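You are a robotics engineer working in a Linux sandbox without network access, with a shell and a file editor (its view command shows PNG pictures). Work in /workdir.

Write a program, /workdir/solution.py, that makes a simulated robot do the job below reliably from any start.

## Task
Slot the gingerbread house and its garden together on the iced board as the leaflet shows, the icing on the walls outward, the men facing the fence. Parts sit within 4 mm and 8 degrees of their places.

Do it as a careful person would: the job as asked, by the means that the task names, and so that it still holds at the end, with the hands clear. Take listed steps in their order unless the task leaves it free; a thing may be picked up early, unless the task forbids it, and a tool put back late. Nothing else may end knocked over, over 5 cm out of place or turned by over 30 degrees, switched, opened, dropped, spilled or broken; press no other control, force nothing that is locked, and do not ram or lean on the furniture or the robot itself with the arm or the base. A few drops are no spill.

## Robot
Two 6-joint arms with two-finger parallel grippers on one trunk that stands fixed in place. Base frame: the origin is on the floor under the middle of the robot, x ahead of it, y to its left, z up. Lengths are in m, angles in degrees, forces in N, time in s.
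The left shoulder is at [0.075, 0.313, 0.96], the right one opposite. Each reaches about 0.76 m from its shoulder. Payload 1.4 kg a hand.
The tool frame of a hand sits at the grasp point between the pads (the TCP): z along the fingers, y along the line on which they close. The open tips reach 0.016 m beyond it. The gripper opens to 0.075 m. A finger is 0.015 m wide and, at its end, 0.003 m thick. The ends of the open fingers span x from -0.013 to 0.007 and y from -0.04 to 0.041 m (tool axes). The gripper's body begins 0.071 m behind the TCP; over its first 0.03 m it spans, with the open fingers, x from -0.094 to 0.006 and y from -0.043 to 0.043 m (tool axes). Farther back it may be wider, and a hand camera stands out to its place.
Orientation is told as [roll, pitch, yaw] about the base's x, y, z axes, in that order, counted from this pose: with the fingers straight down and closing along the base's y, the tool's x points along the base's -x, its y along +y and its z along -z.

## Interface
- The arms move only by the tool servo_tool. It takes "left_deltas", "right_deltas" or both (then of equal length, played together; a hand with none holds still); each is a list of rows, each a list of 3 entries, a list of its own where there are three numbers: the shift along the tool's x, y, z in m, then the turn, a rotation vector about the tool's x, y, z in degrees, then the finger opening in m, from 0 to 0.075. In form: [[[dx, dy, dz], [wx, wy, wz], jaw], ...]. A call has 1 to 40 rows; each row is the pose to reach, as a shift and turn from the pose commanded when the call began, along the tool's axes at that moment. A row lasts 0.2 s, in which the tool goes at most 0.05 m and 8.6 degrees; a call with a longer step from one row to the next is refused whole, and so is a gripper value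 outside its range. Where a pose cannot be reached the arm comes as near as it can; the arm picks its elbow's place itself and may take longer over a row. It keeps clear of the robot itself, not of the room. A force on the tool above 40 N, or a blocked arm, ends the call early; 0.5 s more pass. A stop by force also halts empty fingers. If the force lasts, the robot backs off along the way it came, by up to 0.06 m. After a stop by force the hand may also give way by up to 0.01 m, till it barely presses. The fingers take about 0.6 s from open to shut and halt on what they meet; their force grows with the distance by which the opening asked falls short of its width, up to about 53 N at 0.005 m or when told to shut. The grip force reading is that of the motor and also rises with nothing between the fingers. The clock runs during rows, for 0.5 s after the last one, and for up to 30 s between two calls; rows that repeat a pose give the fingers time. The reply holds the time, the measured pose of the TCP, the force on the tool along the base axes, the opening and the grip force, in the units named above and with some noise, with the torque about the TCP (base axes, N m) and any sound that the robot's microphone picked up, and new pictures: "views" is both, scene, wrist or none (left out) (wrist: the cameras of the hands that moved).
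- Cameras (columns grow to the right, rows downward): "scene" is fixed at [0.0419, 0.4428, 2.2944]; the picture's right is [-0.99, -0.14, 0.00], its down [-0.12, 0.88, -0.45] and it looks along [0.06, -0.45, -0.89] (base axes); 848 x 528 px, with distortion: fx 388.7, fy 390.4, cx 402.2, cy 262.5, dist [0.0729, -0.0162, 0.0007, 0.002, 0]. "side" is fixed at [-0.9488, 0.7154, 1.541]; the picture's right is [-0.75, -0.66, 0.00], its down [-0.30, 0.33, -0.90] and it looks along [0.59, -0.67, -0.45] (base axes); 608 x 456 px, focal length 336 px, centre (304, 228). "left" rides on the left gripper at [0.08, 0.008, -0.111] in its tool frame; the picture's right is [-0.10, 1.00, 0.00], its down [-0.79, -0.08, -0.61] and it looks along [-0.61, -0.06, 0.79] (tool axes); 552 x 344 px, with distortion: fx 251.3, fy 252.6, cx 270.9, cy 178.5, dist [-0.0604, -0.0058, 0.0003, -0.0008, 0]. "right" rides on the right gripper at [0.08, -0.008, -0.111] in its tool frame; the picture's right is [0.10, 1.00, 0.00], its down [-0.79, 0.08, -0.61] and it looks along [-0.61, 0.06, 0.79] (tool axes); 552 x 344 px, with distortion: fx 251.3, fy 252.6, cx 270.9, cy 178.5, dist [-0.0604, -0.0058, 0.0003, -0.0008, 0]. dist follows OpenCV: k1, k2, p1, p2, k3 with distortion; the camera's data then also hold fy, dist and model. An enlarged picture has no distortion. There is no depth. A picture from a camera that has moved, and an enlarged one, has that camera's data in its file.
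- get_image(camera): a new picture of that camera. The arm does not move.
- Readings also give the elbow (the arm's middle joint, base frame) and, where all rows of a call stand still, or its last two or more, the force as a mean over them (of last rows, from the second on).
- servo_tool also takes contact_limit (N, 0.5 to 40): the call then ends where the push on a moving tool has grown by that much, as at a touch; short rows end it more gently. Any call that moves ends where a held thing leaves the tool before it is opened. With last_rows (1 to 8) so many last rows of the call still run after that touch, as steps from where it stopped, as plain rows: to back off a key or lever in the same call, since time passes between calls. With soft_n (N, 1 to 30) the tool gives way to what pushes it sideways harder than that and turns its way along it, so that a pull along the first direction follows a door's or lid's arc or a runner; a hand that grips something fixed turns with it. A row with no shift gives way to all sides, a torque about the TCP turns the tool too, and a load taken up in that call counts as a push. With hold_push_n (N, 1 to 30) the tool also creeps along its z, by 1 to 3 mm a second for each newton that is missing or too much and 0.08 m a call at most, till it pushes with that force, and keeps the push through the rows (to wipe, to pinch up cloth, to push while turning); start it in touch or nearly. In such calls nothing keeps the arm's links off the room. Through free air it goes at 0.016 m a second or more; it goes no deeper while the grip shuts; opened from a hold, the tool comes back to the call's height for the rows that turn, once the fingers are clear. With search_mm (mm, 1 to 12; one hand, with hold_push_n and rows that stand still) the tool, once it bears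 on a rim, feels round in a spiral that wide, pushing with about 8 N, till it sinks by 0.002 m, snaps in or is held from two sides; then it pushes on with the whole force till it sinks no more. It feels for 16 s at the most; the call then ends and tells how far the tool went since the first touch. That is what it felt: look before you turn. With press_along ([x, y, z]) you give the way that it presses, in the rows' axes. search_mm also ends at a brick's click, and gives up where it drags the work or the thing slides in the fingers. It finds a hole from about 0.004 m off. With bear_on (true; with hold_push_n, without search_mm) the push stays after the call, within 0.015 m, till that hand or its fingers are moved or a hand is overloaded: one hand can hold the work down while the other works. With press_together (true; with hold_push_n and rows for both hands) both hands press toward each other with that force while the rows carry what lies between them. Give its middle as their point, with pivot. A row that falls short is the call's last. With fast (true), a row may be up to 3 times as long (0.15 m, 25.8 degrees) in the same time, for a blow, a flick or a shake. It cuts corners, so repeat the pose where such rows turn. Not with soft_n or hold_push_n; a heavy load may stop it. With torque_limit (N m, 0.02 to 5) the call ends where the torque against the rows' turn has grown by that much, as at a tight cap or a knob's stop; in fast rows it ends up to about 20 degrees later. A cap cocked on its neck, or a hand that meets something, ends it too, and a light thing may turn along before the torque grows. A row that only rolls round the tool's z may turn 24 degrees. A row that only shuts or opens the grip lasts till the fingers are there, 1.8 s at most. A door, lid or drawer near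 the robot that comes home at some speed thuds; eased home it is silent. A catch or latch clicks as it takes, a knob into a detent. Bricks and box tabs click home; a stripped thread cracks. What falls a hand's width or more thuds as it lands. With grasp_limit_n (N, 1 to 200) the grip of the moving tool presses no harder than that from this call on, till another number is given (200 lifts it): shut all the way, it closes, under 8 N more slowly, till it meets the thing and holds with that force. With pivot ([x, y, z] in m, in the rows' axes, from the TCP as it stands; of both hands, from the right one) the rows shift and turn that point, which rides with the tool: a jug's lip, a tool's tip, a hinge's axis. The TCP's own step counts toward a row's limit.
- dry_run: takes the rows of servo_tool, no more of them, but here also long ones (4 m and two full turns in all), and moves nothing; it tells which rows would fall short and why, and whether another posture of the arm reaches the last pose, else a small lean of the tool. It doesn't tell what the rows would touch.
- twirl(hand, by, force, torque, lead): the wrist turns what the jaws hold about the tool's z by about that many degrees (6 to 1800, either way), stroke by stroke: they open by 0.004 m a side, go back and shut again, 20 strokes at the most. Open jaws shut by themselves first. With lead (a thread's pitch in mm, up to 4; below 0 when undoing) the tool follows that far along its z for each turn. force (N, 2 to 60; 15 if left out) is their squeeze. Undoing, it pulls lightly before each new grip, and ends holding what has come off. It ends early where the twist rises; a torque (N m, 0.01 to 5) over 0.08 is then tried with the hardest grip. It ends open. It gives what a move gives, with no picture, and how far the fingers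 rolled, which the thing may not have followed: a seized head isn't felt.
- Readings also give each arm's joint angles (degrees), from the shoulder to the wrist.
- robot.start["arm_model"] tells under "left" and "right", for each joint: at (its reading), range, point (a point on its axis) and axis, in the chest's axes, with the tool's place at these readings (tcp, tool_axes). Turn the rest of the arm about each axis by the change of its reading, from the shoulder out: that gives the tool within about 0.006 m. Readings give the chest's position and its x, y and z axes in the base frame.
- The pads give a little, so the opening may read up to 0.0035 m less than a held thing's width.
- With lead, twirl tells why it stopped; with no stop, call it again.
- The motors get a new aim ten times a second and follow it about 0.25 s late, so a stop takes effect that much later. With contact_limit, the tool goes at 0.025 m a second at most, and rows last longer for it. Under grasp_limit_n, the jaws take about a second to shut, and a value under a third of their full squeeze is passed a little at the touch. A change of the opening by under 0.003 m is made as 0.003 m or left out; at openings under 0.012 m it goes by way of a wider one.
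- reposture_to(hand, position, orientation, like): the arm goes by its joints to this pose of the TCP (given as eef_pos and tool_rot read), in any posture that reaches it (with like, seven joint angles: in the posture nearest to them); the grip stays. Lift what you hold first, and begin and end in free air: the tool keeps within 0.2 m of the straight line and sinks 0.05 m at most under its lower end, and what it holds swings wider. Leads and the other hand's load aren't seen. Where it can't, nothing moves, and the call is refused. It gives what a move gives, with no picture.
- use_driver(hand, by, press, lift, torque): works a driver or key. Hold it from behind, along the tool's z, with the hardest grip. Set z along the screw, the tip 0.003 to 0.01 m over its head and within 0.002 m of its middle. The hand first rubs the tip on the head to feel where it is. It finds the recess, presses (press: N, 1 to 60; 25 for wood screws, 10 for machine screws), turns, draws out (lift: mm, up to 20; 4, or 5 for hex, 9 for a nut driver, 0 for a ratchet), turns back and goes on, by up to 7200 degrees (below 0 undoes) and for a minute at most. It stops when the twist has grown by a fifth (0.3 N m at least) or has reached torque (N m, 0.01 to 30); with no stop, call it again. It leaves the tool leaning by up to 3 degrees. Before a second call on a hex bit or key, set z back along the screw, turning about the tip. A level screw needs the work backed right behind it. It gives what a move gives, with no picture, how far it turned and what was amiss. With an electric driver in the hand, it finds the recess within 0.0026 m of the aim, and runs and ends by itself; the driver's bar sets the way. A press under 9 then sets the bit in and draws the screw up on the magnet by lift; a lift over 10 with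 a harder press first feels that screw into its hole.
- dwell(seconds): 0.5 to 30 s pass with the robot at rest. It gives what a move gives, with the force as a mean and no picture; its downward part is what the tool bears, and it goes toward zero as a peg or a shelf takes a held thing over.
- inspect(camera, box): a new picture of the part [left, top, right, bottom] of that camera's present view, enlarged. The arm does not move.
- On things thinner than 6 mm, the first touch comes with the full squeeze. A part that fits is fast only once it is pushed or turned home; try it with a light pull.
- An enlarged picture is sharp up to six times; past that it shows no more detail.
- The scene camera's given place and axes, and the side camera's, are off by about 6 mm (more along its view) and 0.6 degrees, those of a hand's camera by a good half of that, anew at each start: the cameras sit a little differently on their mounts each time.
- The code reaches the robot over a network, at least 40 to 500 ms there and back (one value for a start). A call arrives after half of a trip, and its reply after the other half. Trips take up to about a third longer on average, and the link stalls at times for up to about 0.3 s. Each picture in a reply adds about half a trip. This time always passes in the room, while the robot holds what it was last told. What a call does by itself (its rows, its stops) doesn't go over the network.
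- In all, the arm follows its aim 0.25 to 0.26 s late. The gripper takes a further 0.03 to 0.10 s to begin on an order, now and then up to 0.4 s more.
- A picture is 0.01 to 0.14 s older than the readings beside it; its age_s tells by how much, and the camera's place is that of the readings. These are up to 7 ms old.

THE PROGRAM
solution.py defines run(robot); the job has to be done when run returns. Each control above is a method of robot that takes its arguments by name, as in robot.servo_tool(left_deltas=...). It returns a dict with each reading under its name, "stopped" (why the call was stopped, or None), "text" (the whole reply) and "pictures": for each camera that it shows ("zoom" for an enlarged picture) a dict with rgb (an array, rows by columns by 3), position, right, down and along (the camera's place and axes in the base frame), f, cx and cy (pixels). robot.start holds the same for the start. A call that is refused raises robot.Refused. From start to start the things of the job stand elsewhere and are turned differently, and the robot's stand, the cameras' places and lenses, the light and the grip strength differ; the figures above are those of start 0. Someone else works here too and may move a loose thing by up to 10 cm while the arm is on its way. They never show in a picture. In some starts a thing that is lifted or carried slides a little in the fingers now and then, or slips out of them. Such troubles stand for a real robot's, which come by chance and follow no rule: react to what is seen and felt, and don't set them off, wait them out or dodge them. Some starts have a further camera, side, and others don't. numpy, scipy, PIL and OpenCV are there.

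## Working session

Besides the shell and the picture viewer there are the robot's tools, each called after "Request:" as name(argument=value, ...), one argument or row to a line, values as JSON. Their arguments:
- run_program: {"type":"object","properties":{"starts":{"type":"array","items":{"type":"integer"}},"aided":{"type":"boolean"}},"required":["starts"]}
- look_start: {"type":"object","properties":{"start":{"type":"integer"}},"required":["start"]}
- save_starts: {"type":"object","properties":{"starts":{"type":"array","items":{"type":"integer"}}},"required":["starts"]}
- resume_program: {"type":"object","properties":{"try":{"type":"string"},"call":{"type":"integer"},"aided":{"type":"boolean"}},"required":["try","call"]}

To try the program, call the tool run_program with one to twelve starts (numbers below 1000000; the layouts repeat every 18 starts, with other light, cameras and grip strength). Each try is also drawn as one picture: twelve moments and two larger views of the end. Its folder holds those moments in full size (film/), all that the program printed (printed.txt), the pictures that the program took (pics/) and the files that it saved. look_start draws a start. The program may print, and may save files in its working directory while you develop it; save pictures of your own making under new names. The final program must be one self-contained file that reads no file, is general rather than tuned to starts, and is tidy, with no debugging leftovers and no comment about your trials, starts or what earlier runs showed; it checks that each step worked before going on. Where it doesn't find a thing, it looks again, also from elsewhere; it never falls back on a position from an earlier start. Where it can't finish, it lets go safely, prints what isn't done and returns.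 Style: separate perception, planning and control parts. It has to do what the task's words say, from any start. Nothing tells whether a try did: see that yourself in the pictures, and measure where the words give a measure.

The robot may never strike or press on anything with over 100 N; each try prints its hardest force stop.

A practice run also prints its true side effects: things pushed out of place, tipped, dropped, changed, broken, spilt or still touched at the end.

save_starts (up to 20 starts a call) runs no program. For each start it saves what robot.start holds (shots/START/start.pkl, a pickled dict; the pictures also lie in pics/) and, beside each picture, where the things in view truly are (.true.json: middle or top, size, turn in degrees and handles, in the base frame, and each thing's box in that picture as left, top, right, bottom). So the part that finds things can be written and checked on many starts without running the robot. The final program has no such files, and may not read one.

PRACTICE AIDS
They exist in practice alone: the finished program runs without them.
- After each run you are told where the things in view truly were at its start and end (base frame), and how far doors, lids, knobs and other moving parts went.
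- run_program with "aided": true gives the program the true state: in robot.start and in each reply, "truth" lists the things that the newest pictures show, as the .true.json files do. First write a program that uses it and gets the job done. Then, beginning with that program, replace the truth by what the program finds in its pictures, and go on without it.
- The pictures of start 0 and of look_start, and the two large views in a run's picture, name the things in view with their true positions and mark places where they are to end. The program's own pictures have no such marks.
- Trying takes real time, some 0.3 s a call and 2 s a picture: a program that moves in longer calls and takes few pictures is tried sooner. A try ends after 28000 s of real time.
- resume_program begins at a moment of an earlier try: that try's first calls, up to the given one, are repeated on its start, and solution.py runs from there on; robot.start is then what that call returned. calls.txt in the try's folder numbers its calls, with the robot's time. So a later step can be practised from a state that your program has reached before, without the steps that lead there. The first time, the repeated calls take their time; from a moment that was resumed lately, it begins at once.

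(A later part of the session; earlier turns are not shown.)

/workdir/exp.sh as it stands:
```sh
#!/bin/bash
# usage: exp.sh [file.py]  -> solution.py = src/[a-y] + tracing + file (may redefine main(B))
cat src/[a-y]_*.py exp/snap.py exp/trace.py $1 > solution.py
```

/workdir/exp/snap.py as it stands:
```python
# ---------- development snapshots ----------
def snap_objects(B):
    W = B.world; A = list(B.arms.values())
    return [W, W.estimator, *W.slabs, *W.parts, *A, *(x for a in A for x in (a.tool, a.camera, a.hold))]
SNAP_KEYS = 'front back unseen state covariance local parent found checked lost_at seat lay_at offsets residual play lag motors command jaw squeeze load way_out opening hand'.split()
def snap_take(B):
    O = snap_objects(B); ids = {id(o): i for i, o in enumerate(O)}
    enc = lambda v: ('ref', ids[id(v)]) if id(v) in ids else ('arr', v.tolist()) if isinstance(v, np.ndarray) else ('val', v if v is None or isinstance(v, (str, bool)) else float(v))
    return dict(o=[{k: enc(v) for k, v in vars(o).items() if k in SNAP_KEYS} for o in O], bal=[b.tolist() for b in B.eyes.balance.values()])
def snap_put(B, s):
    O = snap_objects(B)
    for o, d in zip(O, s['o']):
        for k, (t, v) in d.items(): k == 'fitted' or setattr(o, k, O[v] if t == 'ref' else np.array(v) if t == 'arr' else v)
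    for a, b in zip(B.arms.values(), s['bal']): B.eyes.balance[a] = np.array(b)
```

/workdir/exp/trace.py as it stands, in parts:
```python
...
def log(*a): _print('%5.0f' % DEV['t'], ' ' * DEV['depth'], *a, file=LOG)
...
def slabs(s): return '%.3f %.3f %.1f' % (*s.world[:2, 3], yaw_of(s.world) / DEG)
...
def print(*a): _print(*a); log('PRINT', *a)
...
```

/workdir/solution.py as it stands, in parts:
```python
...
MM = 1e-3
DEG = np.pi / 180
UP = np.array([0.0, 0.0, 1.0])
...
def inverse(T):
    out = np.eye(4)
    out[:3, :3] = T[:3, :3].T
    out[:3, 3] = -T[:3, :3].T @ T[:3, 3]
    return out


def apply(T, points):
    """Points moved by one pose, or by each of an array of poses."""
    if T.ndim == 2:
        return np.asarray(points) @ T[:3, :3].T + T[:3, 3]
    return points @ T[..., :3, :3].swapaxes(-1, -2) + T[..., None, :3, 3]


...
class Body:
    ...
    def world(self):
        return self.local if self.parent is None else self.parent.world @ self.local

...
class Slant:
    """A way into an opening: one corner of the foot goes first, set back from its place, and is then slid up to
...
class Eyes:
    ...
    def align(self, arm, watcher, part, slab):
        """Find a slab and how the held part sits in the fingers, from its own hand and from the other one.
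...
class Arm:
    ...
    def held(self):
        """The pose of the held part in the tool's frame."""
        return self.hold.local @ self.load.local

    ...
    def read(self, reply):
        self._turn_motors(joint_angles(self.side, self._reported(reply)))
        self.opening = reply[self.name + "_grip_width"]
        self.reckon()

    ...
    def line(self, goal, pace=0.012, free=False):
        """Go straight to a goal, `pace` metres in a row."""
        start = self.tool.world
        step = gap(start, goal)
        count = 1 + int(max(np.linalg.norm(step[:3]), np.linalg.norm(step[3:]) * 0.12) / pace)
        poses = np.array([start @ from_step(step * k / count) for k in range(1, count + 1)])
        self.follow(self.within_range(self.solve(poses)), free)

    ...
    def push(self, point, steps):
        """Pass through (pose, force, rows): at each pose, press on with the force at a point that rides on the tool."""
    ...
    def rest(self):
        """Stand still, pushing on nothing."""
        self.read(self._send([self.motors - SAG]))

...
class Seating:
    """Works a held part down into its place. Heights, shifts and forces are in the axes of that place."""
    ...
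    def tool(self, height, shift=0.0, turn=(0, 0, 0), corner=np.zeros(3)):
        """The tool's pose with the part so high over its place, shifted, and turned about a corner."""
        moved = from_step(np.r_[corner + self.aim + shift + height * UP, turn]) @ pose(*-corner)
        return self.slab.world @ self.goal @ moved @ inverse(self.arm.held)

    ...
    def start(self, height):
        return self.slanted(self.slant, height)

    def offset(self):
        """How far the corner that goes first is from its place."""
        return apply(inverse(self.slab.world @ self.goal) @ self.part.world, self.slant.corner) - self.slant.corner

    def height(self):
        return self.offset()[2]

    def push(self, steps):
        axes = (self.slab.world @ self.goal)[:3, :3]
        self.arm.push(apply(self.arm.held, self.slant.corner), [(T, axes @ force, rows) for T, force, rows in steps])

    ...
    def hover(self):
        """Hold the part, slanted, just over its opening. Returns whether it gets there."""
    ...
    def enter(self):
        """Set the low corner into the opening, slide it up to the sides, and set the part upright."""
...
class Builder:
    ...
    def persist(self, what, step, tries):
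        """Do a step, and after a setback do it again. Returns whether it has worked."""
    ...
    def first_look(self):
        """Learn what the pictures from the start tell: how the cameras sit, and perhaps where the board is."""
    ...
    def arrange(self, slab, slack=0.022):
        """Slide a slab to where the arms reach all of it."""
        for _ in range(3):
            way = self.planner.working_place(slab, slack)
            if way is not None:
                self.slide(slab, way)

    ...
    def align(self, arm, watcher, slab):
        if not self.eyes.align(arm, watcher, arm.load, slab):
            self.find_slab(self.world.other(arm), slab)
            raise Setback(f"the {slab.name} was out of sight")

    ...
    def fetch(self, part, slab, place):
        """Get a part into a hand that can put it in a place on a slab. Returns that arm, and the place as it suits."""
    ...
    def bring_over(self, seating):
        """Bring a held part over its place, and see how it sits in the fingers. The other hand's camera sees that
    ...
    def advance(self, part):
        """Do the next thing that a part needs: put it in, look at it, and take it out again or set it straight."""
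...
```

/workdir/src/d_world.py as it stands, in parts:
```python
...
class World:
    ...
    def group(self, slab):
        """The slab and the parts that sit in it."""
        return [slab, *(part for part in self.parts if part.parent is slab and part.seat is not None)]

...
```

```bash
cd /workdir; cat exp/stub.py; cat exp/e8.py | head -50; sed -n '/^class Search/,/^class Fit/p' src/c_perception.py | head -120
```

```text
import numpy as np
def run(robot):
    s = robot.start
    print(s.get("time_s"), *[(k, s.get(k)) for h in ("left", "right") for k in (h + "_eef_pos", h + "_tool_rot", h + "_grip_width")])
    T = {}
    for c in ("left", "right", "scene"):
        for t in robot.get_image(camera=c).get("truth", []): T[t["name"], tuple(t["centre"])] = t
    b = [t for t in T.values() if "board" in t["name"]][0]; a = np.radians(b["yaw"]); R = np.array([[np.cos(a), -np.sin(a)], [np.sin(a), np.cos(a)]])
    print(b)
    for t in T.values():
        if "stick" in t["name"] or "fence" in t["name"] or t.get("tilt", 0) > 2 and "roof" not in t["name"]: print(t["name"], t["centre"], ((np.array(t["centre"][:2]) - b["centre"][:2]) @ R * 1e3).round(1), t["yaw"], t.get("tilt"), t.get("foot_top_z"))

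def main(B):
    w = B.world
    B.first_look()
    for hand, arm in B.arms.items():
        B.find_slab(arm, w.board, 0.18, np.pi); B.eyes.balance_on_board(arm)
        rack = w.racks[hand]
        if not rack.found: rack.local = pose(0.53, 0.35 * arm.side, w.table + rack.height, -90 * DEG)
        B.find_slab(arm, rack, 0.15)
    w.note_extent()
    out = []
    def say(arm): out.append('%.1f/%.0f' % (arm.opening / MM, DEV['reply'][arm.name + '_grasp_force']))
    def call(arm, ask, limit, n=3):
        arm.jaw, arm.squeeze = ask * MM, limit
        arm.read(arm._send([arm.command] * n)); say(arm)
    def release(arm, limit=200):
        arm.jaw, arm.squeeze = 0.018, 7
        for _ in range(4):
            arm.read(arm._send([arm.command]))
            if arm.opening > 0.015: break
    def recipe(*steps):
        def f(arm):
            out.append(str(steps).replace(' ', '')); arm.rest(); release(arm)
            for _ in range(5):
                for s in steps: call(arm, *s)
                release(arm); out.append('|')
        return f
    variants = [recipe((5.5, 200)), recipe((6, 200)), recipe((5.5, 7, 6)), recipe((6, 7, 6), (0, 18)), recipe((6, 200), (0, 7), (0, 18)),
                recipe((9, 200), (5.5, 200)), recipe((5.5, 18, 5)), recipe((5, 7, 6)), recipe((6.2, 200), (0, 18)), recipe((5, 200)), recipe((6, 18, 5), (5, 18))]
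    parts = [p for p in w.parts if p.kind.pinch.width == THICK * MM]
    for part, v in zip(parts, variants):
        def take(self, part, grip):
            v(self); release(self, 3); self.jaw = grip.opening
        Arm.take = take
        out.clear()
        def step():
            arm = B.arms[part.hand]
            B.grasp(part, B.planner.choose_grip(arm, part, part.kind.pinch, lambda g: (0,))); arm.back_out()
        B.persist(part.name, step, 1)
        log('DENT', part.name, ' '.join(out).replace('= ', '=').replace(': ', ':'))
class Search:
    """Rough places of a frame that carries bodies, found by trying many poses on blurred colour maps."""

    def __init__(self, picture, root, bodies, scene, count=160):
        self.picture, self.root = picture, root
        eye, rows = picture.eye, []
        for body in bodies:
            shape, T = body.shape, body.world
            view = unit(apply(inverse(T), eye) - shape.points)
            slab = np.isin(shape.colours, (WHITE, WOOD))
            outline = (dot(view, shape.first) > 0) != (dot(view, shape.second) > 0)
            index = np.flatnonzero(np.where(slab, shape.first[:, 2] > 0.9, outline))[::3]
            across = unit(np.cross(shape.along[index], view[index]))
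            across *= np.sign(dot(across, shape.first[index] + shape.second[index]))[:, None]
            outward = np.where(slab[index, None], shape.second[index], across) @ T[:3, :3].T
            points = apply(T, shape.points[index])
            free = ~picture.hides(points + outward * 0.5 * MM, scene)
            rows.append(np.c_[points, outward, shape.colours[index]][free])
        rows = np.vstack(rows)
        rows = rows[np.linspace(0, len(rows) - 1, min(count, len(rows))).astype(int)]
        back = inverse(root.world)
        self.points, self.outward = apply(back, rows[:, :3]), rows[:, 3:6] @ back[:3, :3].T
        self.colours = rows[:, 6].astype(int)
        self.metres_per_pixel = np.linalg.norm(rows[:, :3] - eye, axis=1).mean() / picture.focal[0] if len(rows) else 1

    def score(self, to_camera, size):
        """For each pose of the root in the camera's frame, the mean step in colour across the outline."""
        picture, total = self.picture, 0
        blur = round(size / self.metres_per_pixel * 1.4) / 2
        to_camera = to_camera.astype(np.float32)
        for colour in np.unique(self.colours):
            rows = self.colours == colour
            pair = np.vstack([self.points[rows] + k * size * self.outward[rows] for k in (-1, 1)]).astype(np.float32)
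            pixels = picture.pixels(pair @ to_camera[:, :3, :3].transpose(0, 2, 1) + to_camera[:, None, :3, 3])
            inside, outside = np.split(picture.sample(picture.share(colour, blur), pixels), 2, axis=1)
            total = total + ((inside - outside) * np.logical_and(*np.split(picture.shows(pixels), 2, axis=1))).sum(1)
        return total / max(len(self.points), 1)

    def scan(self, reach, turns, size, keep):
        """The best few distinct (score, pose) of the root within `reach` of where it is, turned about z by `turns`."""
        offsets = np.arange(-reach, reach + 1e-6, size)
        x, y = (grid.ravel() for grid in np.meshgrid(offsets, offsets))
        steps = [np.c_[x, y, np.zeros((len(x), 3)), np.full(len(x), turn)] for turn in turns]
        seen = inverse(self.picture.camera.world) @ self.root.world
        scores = np.concatenate([self.score(seen @ steps_to_poses(step), size) for step in steps])
        steps, best = np.vstack(steps), []
        while len(best) < keep and scores.max() > 0:
            step = steps[scores.argmax()]
            best.append((scores.max(), self.root.local @ from_step(step)))
            off = steps - step
            scores[(np.hypot(off[:, 0], off[:, 1]) < 3.1 * size) & (np.abs(wrap(off[:, 5])) < 25 * DEG)] = 0
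        return best

    def refine(self, free, sizes):
        """Poses of the frames in `free`, each within its spread, with the best score nearby. Sizes are in mm."""
        nodes, scale = list(free), np.concatenate(list(free.values()))
        camera, random = self.picture.camera, np.random.default_rng(0)
        mean, cloud = np.zeros(len(scale)), np.eye(len(scale))
        for size in np.repeat(sizes, 3) * MM:
            trials = np.vstack([mean, mean + random.standard_normal((300, len(cloud))) @ cloud])
            root, eye = self.root.world, camera.world
            for node, steps in zip(nodes, np.split(trials * scale, len(nodes), axis=1)):
                change = node.world @ steps_to_poses(steps) @ inverse(node.world)
                root = change @ root if self.root.hangs_on(node) else root
                eye = change @ eye if camera.hangs_on(node) else eye
            scores = self.score(np.linalg.inv(eye) @ root, size) - 0.002 * dot(trials, trials)
            elite = trials[np.argsort(-scores)[:25]]
            cloud = (elite - (0.6 * elite.mean(0) + 0.4 * mean)) * 1.1 / np.sqrt(len(elite))
            mean = elite.mean(0)
        return {node: node.local @ from_step(step) for node, step in zip(nodes, np.split(mean * scale, len(nodes)))}
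```

```bash
cd /workdir && cat > exp/posts2.py <<'E'
import sys,glob,re
for r in sys.argv[1:]:
  for f in sorted(glob.glob(f'runs/{r}_start*/log.txt')):
    cur=None; out=[]
    for l in open(f):
        w=l.split()
        m=re.search(r'> carry (left|right) post board',l)
        if m: cur=m.group(1)[0]; hs=[]; on=False
        if cur is None: continue
        if len(w)>1 and w[1]=='enter': hs=[]
        if len(w)>1 and w[1]=='push': hs.append([float(x) for x in re.search(r'\[(.*?)\]',l).group(1).split()])
        if re.search(r'^\s*\d+\s+carry (left|right) post',l):
            out.append(cur+' '+' '.join('%.0f'%h[2] for h in hs)); cur=None
    print(f.split('/')[1], ' | '.join(out))
E
python exp/posts2.py 033 034 036 037 038
```

```text
033_start108 l 10 9 5 4 -1 | r 12 10 7 7 2
033_start109 l 11 11 6 4 1 | r 12 12 9 8 4 2
033_start114 l 10 9 5 1 | r 10 10 8 6 1
033_start116 l 10 9 6 2 | r 9 8 4 -0
033_start117 l 10 10 6 5 0 | r 10 10 8 6 4 2
033_start118 l 10 8 6 4 0 | r 9 7 3 -0
033_start120 l 9 8 4 -0 | r 10 10 6 5 0
033_start121 l 10 10 5 4 -1 | r 9 9 7 2 1
033_start123 l 10 10 6 4 -0 | r 11 10 6 4 1
033_start14 
033_start2 
033_start4 l 9 9 6 4 -0 | r 11 11 9 7 4 1
034_start200 l 10 9 5 2 | r 9 9 4 0
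034_start201 l 10 10 7 6 3 -1 | r 9 8 3 1
034_start202 l 10 8 5 3 -1 | r 11 11 6 1
034_start203 l 10 8 4 1 | r 10 10 6 4 -0
034_start204 l 10 10 5 3 -1 | r 10 10 8 6 3 -1
034_start205 l 12 11 9 8 5 1 | r 9 9 6 5 2 -1
034_start206 l 9 8 5 3 -1 | r 9 9 6 4 -1
034_start209 l 11 10 6 5 0 | r 10 10 7 6 2 0
034_start211 l 11 11 7 6 3 -0 | r 9 9 6 4 1
034_start212 l 11 10 7 5 0 | r 11 10 8 8 4 1
034_start214 l 10 10 7 4 0 | r 10 10 7 6 1
034_start215 l 10 10 6 6 3 -2 | r 10 10 7 5 -0
036_start316 l 10 10 6 5 -0 | r 12 12 8 7 2
036_start318 l 13 12 9 9 6 6 0 | r 11 11 8 6 2
036_start326 l 10 9 6 4 -0 | r 11 11 8 7 3 1
036_start340 l 10 10 6 4 -0 | r 11 10 7 6 1
037_start316 l 9 9 6 4 -1 | r 10 10 6 4 -1
037_start318 l 12 12 8 7 4 1 | r 10 10 8 4 -1
037_start326 l 9 9 6 5 -1 | r 10 10 8 6 3 2
037_start340 l 11 10 7 6 1 | r 11 11 7 5 1
037_start400 l 10 10 7 6 4 -2 | r 10 9 4 1
037_start405 l 9 9 6 6 3 -1 | r 9 8 5 2 1
037_start407 l 11 9 6 5 -1 | r 11 11 8 6 1
037_start410 l 10 10 5 2 | r 11 10 8 6 1
037_start416 l 7 6 0 | r 10 9 6 2
037_start430 l 9 9 5 4 -1 | r 12 12 9 7 4 1
038_start504 l 10 10 6 5 2 | r 12 12 10 7 3 2
038_start505 l 11 10 6 3 0 | r 10 10 6 2
038_start506 l 10 10 6 5 2 | r 11 10 7 5 0
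038_start507 l 11 10 6 2 | r 10 10 6 4 2
038_start509 l 11 11 9 6 4 -1 | r 11 10 6 3 1
038_start510 l 10 9 4 2 -0 | r 10 9 5 1
038_start511 l 11 10 6 4 3 -1 | r 10 9 6 4 1
038_start512 l 9 7 3 0 | r 10 9 6 5 2 -1
038_start515 l 8 8 4 1 | r 11 11 8 6 1
038_start517 l 10 10 7 6 -1 | r 10 10 8 5 2 -0
038_start520 l 11 10 6 4 1 | r 11 11 8 6 1
038_start521 l 11 11 7 6 3 -0 | r 9 7 2
```

```bash
cd /workdir && cat > exp/e9.py <<'E'

def main(B):
    w = B.world
    B.first_look(); B.persist('survey', B.survey, 3)
    for slab in w.slabs[::-1]: B.persist(slab.name, lambda: B.arrange(slab), 5)
    variants = [(14, 3), (22, 3), (22, 4.5), (30, 4.5)]
    raw = B.eyes.robot.r; last = {}
    class Spy:
        def __init__(s): s.start, s.Refused = raw.start, raw.Refused
        def __getattr__(s, name):
            def f(**k):
                r = getattr(raw, name)(**k)
                if name == 'get_image': last['t'] = r.get('truth', [])
                return r
            return f
    B.eyes.robot.r = Spy()
    def truth(part):
        T = last.get('t', []); b = [t for t in T if 'board' in t['name']]; s = [t for t in T if 'stick' in t['name']]
        if not b or not s: return '-'
        b = b[0]; s = min(s, key=lambda t: np.linalg.norm(t['centre'] - part.middle))
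        if 'once' not in last: last['once'] = 1; log('TRUTH', b, s)
        a = np.radians(b['yaw']); R = np.array([[np.cos(a), -np.sin(a)], [np.sin(a), np.cos(a)]])
        true = np.r_[(np.array(s['centre'][:2]) - b['centre'][:2]) @ R, s['centre'][2] - 0.764]
        own = apply(inverse(w.board.world), part.middle)
        return 'err %s tilt %s/%.1f' % ((true - own) / MM, s.get('tilt'), np.arccos(part.world[2, 2]) / DEG)
    tally = collections.defaultdict(list)
    for part in w.parts[-2:]:
        def block(bearing):
            arm, goal = B.fetch(part, w.board, part.goal)
            st = Seating(arm, part, w.board, goal); B.attempts[part] = 0
            keep = part.kind.slants
            part.kind.slants = [Slant((h, 6, 4.5, 26)) for h in range(0, 360, 45)]
            try: B.bring_over(st)
            finally: part.kind.slants = keep
            heading = np.arctan2(st.slant.ways[0, 1], st.slant.ways[0, 0]) / DEG
            log('BLOCK', part.name, 'way(base)', (w.board.world @ goal)[:2, :3] @ st.slant.ways[0], 'way(tool)', arm.held[:3, :3] @ st.slant.ways[0], 'tool y', arm.tool.world[:3, 1])
            for angle, setback in variants:
                st.slant, st.aim = Slant((heading, 6, setback, angle)), np.zeros(3)
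                arm.line(st.start(0.03), free=True); B.align(arm, None, w.board); tr = truth(part)
                st.aim = np.array([np.cos((heading + bearing) * DEG), np.sin((heading + bearing) * DEG), 0]) * 0.003
                arm.way_out = st.tool(0.035)
                ok = st.hover(); o0 = st.offset() / MM
                st.enter(); h1 = st.height()
                st.push([(st.tool(h1 - 0.002), -1.6 * UP, 2)]); h2 = st.height()
                st.push([(st.tool(h2 - 0.002), -5 * UP, 4)]); h3 = st.height()
                log('TRIAL', part.name[0], angle, setback, bearing, ok, 'hover', o0, 'h %.1f %.1f %.1f' % (h1 / MM, h2 / MM, h3 / MM), tr)
                tally[angle, setback].append(h3 < 0.0095)
                arm.rest(); st.aim = st.offset() * [1, 1, 0]; arm.line(st.tool(0.035), pace=0.005); arm.way_out = None
        for bearing in range(0, 360, 45):
            B.persist(part.name, lambda: block(bearing), 1)
        B.attempts[part] = 0
        for _ in range(3):
            if not part.checked: B.persist(part.name, lambda: B.advance(part), 1)
    print({k: ''.join(str(int(x)) for x in v) for k, v in tally.items()})
E
./exp.sh exp/e9.py && python -c "import ast;ast.parse(open('solution.py').read())"
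```

```text
(no output)
```

Request:
run_program(
  starts=[614,624,318,123],
  aided=true,
)

```text
start 614: the program ran to its end; ended at 1460 s after 907 calls; force stops 0; side effects: none; picture: runs/042_start614/film.png
truly, at the start (base frame, m): iced cake board middle [0.404, 0.038, 0.752], turned -85.0 degrees; door gable middle [0.464, 0.375, 0.807], turned -90.0 degrees; window gable middle [0.444, -0.312, 0.807], turned -80.0 degrees; gingerbread wall middle [0.404, 0.375, 0.781], turned -90.0 degrees; gingerbread wall middle [0.385, -0.323, 0.781], turned -80.0 degrees; gingerbread door middle [0.349, 0.305, 0.774], turned -90.0 degrees; short tree biscuit middle [0.464, 0.26, 0.779], turned -90.0 degrees; tall tree biscuit middle [0.424, -0.199, 0.788], turned -80.0 degrees; gingerbread man middle [0.404, 0.26, 0.784], turned -90.0 degrees; gingerbread man middle [0.365, -0.209, 0.784], turned -80.0 degrees; gingerbread fence middle [0.349, 0.39, 0.768], turned -90.0 degrees; gingerbread fence middle [0.333, -0.347, 0.768], turned -80.0 degrees; short peppermint stick middle [0.349, 0.24, 0.775], turned -90.0 degrees; short peppermint stick middle [0.307, -0.199, 0.775], turned -80.0 degrees; gingerbread roof middle [0.268, 0.428, 0.769], turned 101.0 degrees; gingerbread roof middle [0.222, -0.345, 0.769], turned 11.0 degrees
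truly, at the end (base frame, m): iced cake board middle [0.367, 0.004, 0.752], turned -74.0 degrees; door gable middle [0.464, 0.375, 0.807], turned -90.0 degrees; window gable middle [0.443, -0.324, 0.807], turned -80.0 degrees; gingerbread wall middle [0.404, 0.375, 0.781], turned -90.0 degrees; gingerbread wall middle [0.384, -0.334, 0.781], turned -80.0 degrees; gingerbread door middle [0.349, 0.305, 0.774], turned -90.0 degrees; short tree biscuit middle [0.464, 0.26, 0.779], turned -90.0 degrees; tall tree biscuit middle [0.423, -0.211, 0.788], turned -80.0 degrees; gingerbread man middle [0.404, 0.26, 0.784], turned -90.0 degrees; gingerbread man middle [0.364, -0.221, 0.784], turned -80.0 degrees; gingerbread fence middle [0.349, 0.39, 0.768], turned -90.0 degrees; gingerbread fence middle [0.332, -0.36, 0.768], turned -80.0 degrees; short peppermint stick middle [0.272, 0.007, 0.782], turned 99.0 degrees; short peppermint stick middle [0.287, -0.047, 0.782], turned 165.0 degrees; gingerbread roof middle [0.268, 0.428, 0.769], turned 101.0 degrees; gingerbread roof middle [0.222, -0.357, 0.769], turned 11.0 degrees
ridge stick: the fingers have met something
{(14, 3): '1001110010000011', (22, 3): '1111111011000011', (22, 4.5): '1111111011000011', (30, 4.5): '1111111001000011'}
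t 1459 calls 733 real 1555 cpu 85 fitted: 0000000000000011

start 624: the program ran to its end; ended at 1495 s after 853 calls; force stops 0; side effects: none; picture: runs/042_start624/film.png
truly, at the start (base frame, m): iced cake board middle [0.328, -0.015, 0.752], turned -178.0 degrees; door gable middle [0.464, 0.325, 0.807], turned -90.0 degrees; window gable middle [0.442, -0.391, 0.807], turned -104.0 degrees; gingerbread wall middle [0.404, 0.325, 0.781], turned -90.0 degrees; gingerbread wall middle [0.384, -0.377, 0.781], turned -104.0 degrees; gingerbread door middle [0.349, 0.255, 0.774], turned -90.0 degrees; short tree biscuit middle [0.464, 0.21, 0.779], turned -90.0 degrees; tall tree biscuit middle [0.47, -0.28, 0.788], turned -104.0 degrees; gingerbread man middle [0.404, 0.21, 0.784], turned -90.0 degrees; gingerbread man middle [0.412, -0.265, 0.784], turned -104.0 degrees; gingerbread fence middle [0.349, 0.34, 0.768], turned -90.0 degrees; gingerbread fence middle [0.327, -0.378, 0.768], turned -104.0 degrees; short peppermint stick middle [0.349, 0.19, 0.775], turned -90.0 degrees; short peppermint stick middle [0.363, -0.232, 0.775], turned -104.0 degrees; gingerbread roof middle [0.27, 0.382, 0.769], turned -162.0 degrees; gingerbread roof middle [0.225, -0.408, 0.769], turned 172.0 degrees
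truly, at the end (base frame, m): iced cake board middle [0.363, -0.017, 0.752], turned -74.0 degrees; door gable middle [0.463, 0.328, 0.807], turned -90.0 degrees; window gable middle [0.443, -0.397, 0.807], turned -104.0 degrees; gingerbread wall middle [0.403, 0.328, 0.781], turned -90.0 degrees; gingerbread wall middle [0.385, -0.382, 0.781], turned -104.0 degrees; gingerbread door middle [0.348, 0.258, 0.774], turned -90.0 degrees; short tree biscuit middle [0.463, 0.213, 0.779], turned -90.0 degrees; tall tree biscuit middle [0.47, -0.285, 0.788], turned -104.0 degrees; gingerbread man middle [0.403, 0.213, 0.784], turned -90.0 degrees; gingerbread man middle [0.412, -0.271, 0.784], turned -104.0 degrees; gingerbread fence middle [0.348, 0.342, 0.768], turned -90.0 degrees; gingerbread fence middle [0.328, -0.384, 0.768], turned -104.0 degrees; short peppermint stick middle [0.269, -0.014, 0.782], turned 86.0 degrees; short peppermint stick middle [0.284, -0.069, 0.786], turned 145.0 degrees; gingerbread roof middle [0.269, 0.385, 0.769], turned -162.0 degrees; gingerbread roof middle [0.226, -0.414, 0.769], turned 172.0 degrees
{(14, 3): '1111110010100011', (22, 3): '0101101010000111', (22, 4.5): '1111100010001111', (30, 4.5): '1111101001000111'}
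t 1494 calls 700 real 1592 cpu 46 fitted: 0000000000000011

start 318: the program ran to its end; ended at 1600 s after 847 calls; force stops 0; side effects: none; picture: runs/042_start318/film.png
truly, at the start (base frame, m): iced cake board middle [0.328, -0.015, 0.752], turned -178.0 degrees; door gable middle [0.464, 0.325, 0.807], turned -90.0 degrees; window gable middle [0.442, -0.391, 0.807], turned -104.0 degrees; gingerbread wall middle [0.404, 0.325, 0.781], turned -90.0 degrees; gingerbread wall middle [0.384, -0.377, 0.781], turned -104.0 degrees; gingerbread door middle [0.349, 0.255, 0.774], turned -90.0 degrees; short tree biscuit middle [0.464, 0.21, 0.779], turned -90.0 degrees; tall tree biscuit middle [0.47, -0.28, 0.788], turned -104.0 degrees; gingerbread man middle [0.404, 0.21, 0.784], turned -90.0 degrees; gingerbread man middle [0.412, -0.265, 0.784], turned -104.0 degrees; gingerbread fence middle [0.349, 0.34, 0.768], turned -90.0 degrees; gingerbread fence middle [0.327, -0.378, 0.768], turned -104.0 degrees; short peppermint stick middle [0.349, 0.19, 0.775], turned -90.0 degrees; short peppermint stick middle [0.363, -0.232, 0.775], turned -104.0 degrees; gingerbread roof middle [0.27, 0.382, 0.769], turned -162.0 degrees; gingerbread roof middle [0.225, -0.408, 0.769], turned 172.0 degrees
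truly, at the end (base frame, m): iced cake board middle [0.375, -0.006, 0.752], turned -77.0 degrees; door gable middle [0.462, 0.329, 0.807], turned -90.0 degrees; window gable middle [0.443, -0.396, 0.807], turned -104.0 degrees; gingerbread wall middle [0.402, 0.329, 0.781], turned -90.0 degrees; gingerbread wall middle [0.385, -0.382, 0.781], turned -104.0 degrees; gingerbread door middle [0.348, 0.259, 0.774], turned -90.0 degrees; short tree biscuit middle [0.463, 0.214, 0.779], turned -90.0 degrees; tall tree biscuit middle [0.471, -0.285, 0.788], turned -104.0 degrees; gingerbread man middle [0.403, 0.214, 0.784], turned -90.0 degrees; gingerbread man middle [0.412, -0.271, 0.784], turned -104.0 degrees; gingerbread fence middle [0.347, 0.343, 0.768], turned -90.0 degrees; gingerbread fence middle [0.328, -0.383, 0.768], turned -104.0 degrees; short peppermint stick middle [0.282, 0.001, 0.785], turned -127.0 degrees; short peppermint stick middle [0.297, -0.054, 0.783], turned 169.0 degrees; gingerbread roof middle [0.268, 0.385, 0.769], turned -162.0 degrees; gingerbread roof middle [0.226, -0.414, 0.769], turned 172.0 degrees
left post: the left arm stopped (it fell short)
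left post: the left arm stopped (it fell short)
{(14, 3): '101101010011111', (22, 3): '101111000101111', (22, 4.5): '111111011101111', (30, 4.5): '111111111100111'}
t 1598 calls 697 real 1728 cpu 63 fitted: 0000000000000011

start 123: the program ran to its end; ended at 1630 s after 918 calls; force stops 0; side effects: none; picture: runs/042_start123/film.png
truly, at the start (base frame, m): iced cake board middle [0.343, 0.038, 0.752], turned -14.0 degrees; door gable middle [0.464, 0.375, 0.807], turned -90.0 degrees; window gable middle [0.455, -0.319, 0.807], turned -91.0 degrees; gingerbread wall middle [0.404, 0.375, 0.781], turned -90.0 degrees; gingerbread wall middle [0.395, -0.318, 0.781], turned -91.0 degrees; gingerbread door middle [0.349, 0.305, 0.774], turned -90.0 degrees; short tree biscuit middle [0.464, 0.26, 0.779], turned -90.0 degrees; tall tree biscuit middle [0.457, -0.204, 0.788], turned -91.0 degrees; gingerbread man middle [0.404, 0.26, 0.784], turned -90.0 degrees; gingerbread man middle [0.397, -0.203, 0.784], turned -91.0 degrees; gingerbread fence middle [0.349, 0.39, 0.768], turned -90.0 degrees; gingerbread fence middle [0.34, -0.332, 0.768], turned -91.0 degrees; short peppermint stick middle [0.349, 0.24, 0.775], turned -90.0 degrees; short peppermint stick middle [0.342, -0.182, 0.775], turned -91.0 degrees; gingerbread roof middle [0.274, 0.375, 0.769], turned -90.0 degrees; gingerbread roof middle [0.252, -0.359, 0.769], turned -90.0 degrees
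truly, at the end (base frame, m): iced cake board middle [0.368, 0.033, 0.752], turned -69.0 degrees; door gable middle [0.465, 0.378, 0.807], turned -90.0 degrees; window gable middle [0.453, -0.323, 0.807], turned -91.0 degrees; gingerbread wall middle [0.405, 0.378, 0.781], turned -90.0 degrees; gingerbread wall middle [0.393, -0.322, 0.781], turned -91.0 degrees; gingerbread door middle [0.35, 0.308, 0.774], turned -89.0 degrees; short tree biscuit middle [0.465, 0.263, 0.779], turned -89.0 degrees; tall tree biscuit middle [0.455, -0.208, 0.788], turned -91.0 degrees; gingerbread man middle [0.405, 0.263, 0.784], turned -89.0 degrees; gingerbread man middle [0.395, -0.207, 0.784], turned -91.0 degrees; gingerbread fence middle [0.349, 0.393, 0.768], turned -90.0 degrees; gingerbread fence middle [0.338, -0.336, 0.768], turned -91.0 degrees; short peppermint stick middle [0.273, 0.028, 0.782], turned -131.0 degrees; short peppermint stick middle [0.293, -0.025, 0.786], turned 142.0 degrees; gingerbread roof middle [0.275, 0.377, 0.769], turned -90.0 degrees; gingerbread roof middle [0.25, -0.362, 0.769], turned -91.0 degrees
right post: it does not go all the way in
{(14, 3): '1111111111001111', (22, 3): '1011111101111110', (22, 4.5): '1111111111111110', (30, 4.5): '1101111111111111'}
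t 1630 calls 750 real 1777 cpu 56 fitted: 0000000000000011
```

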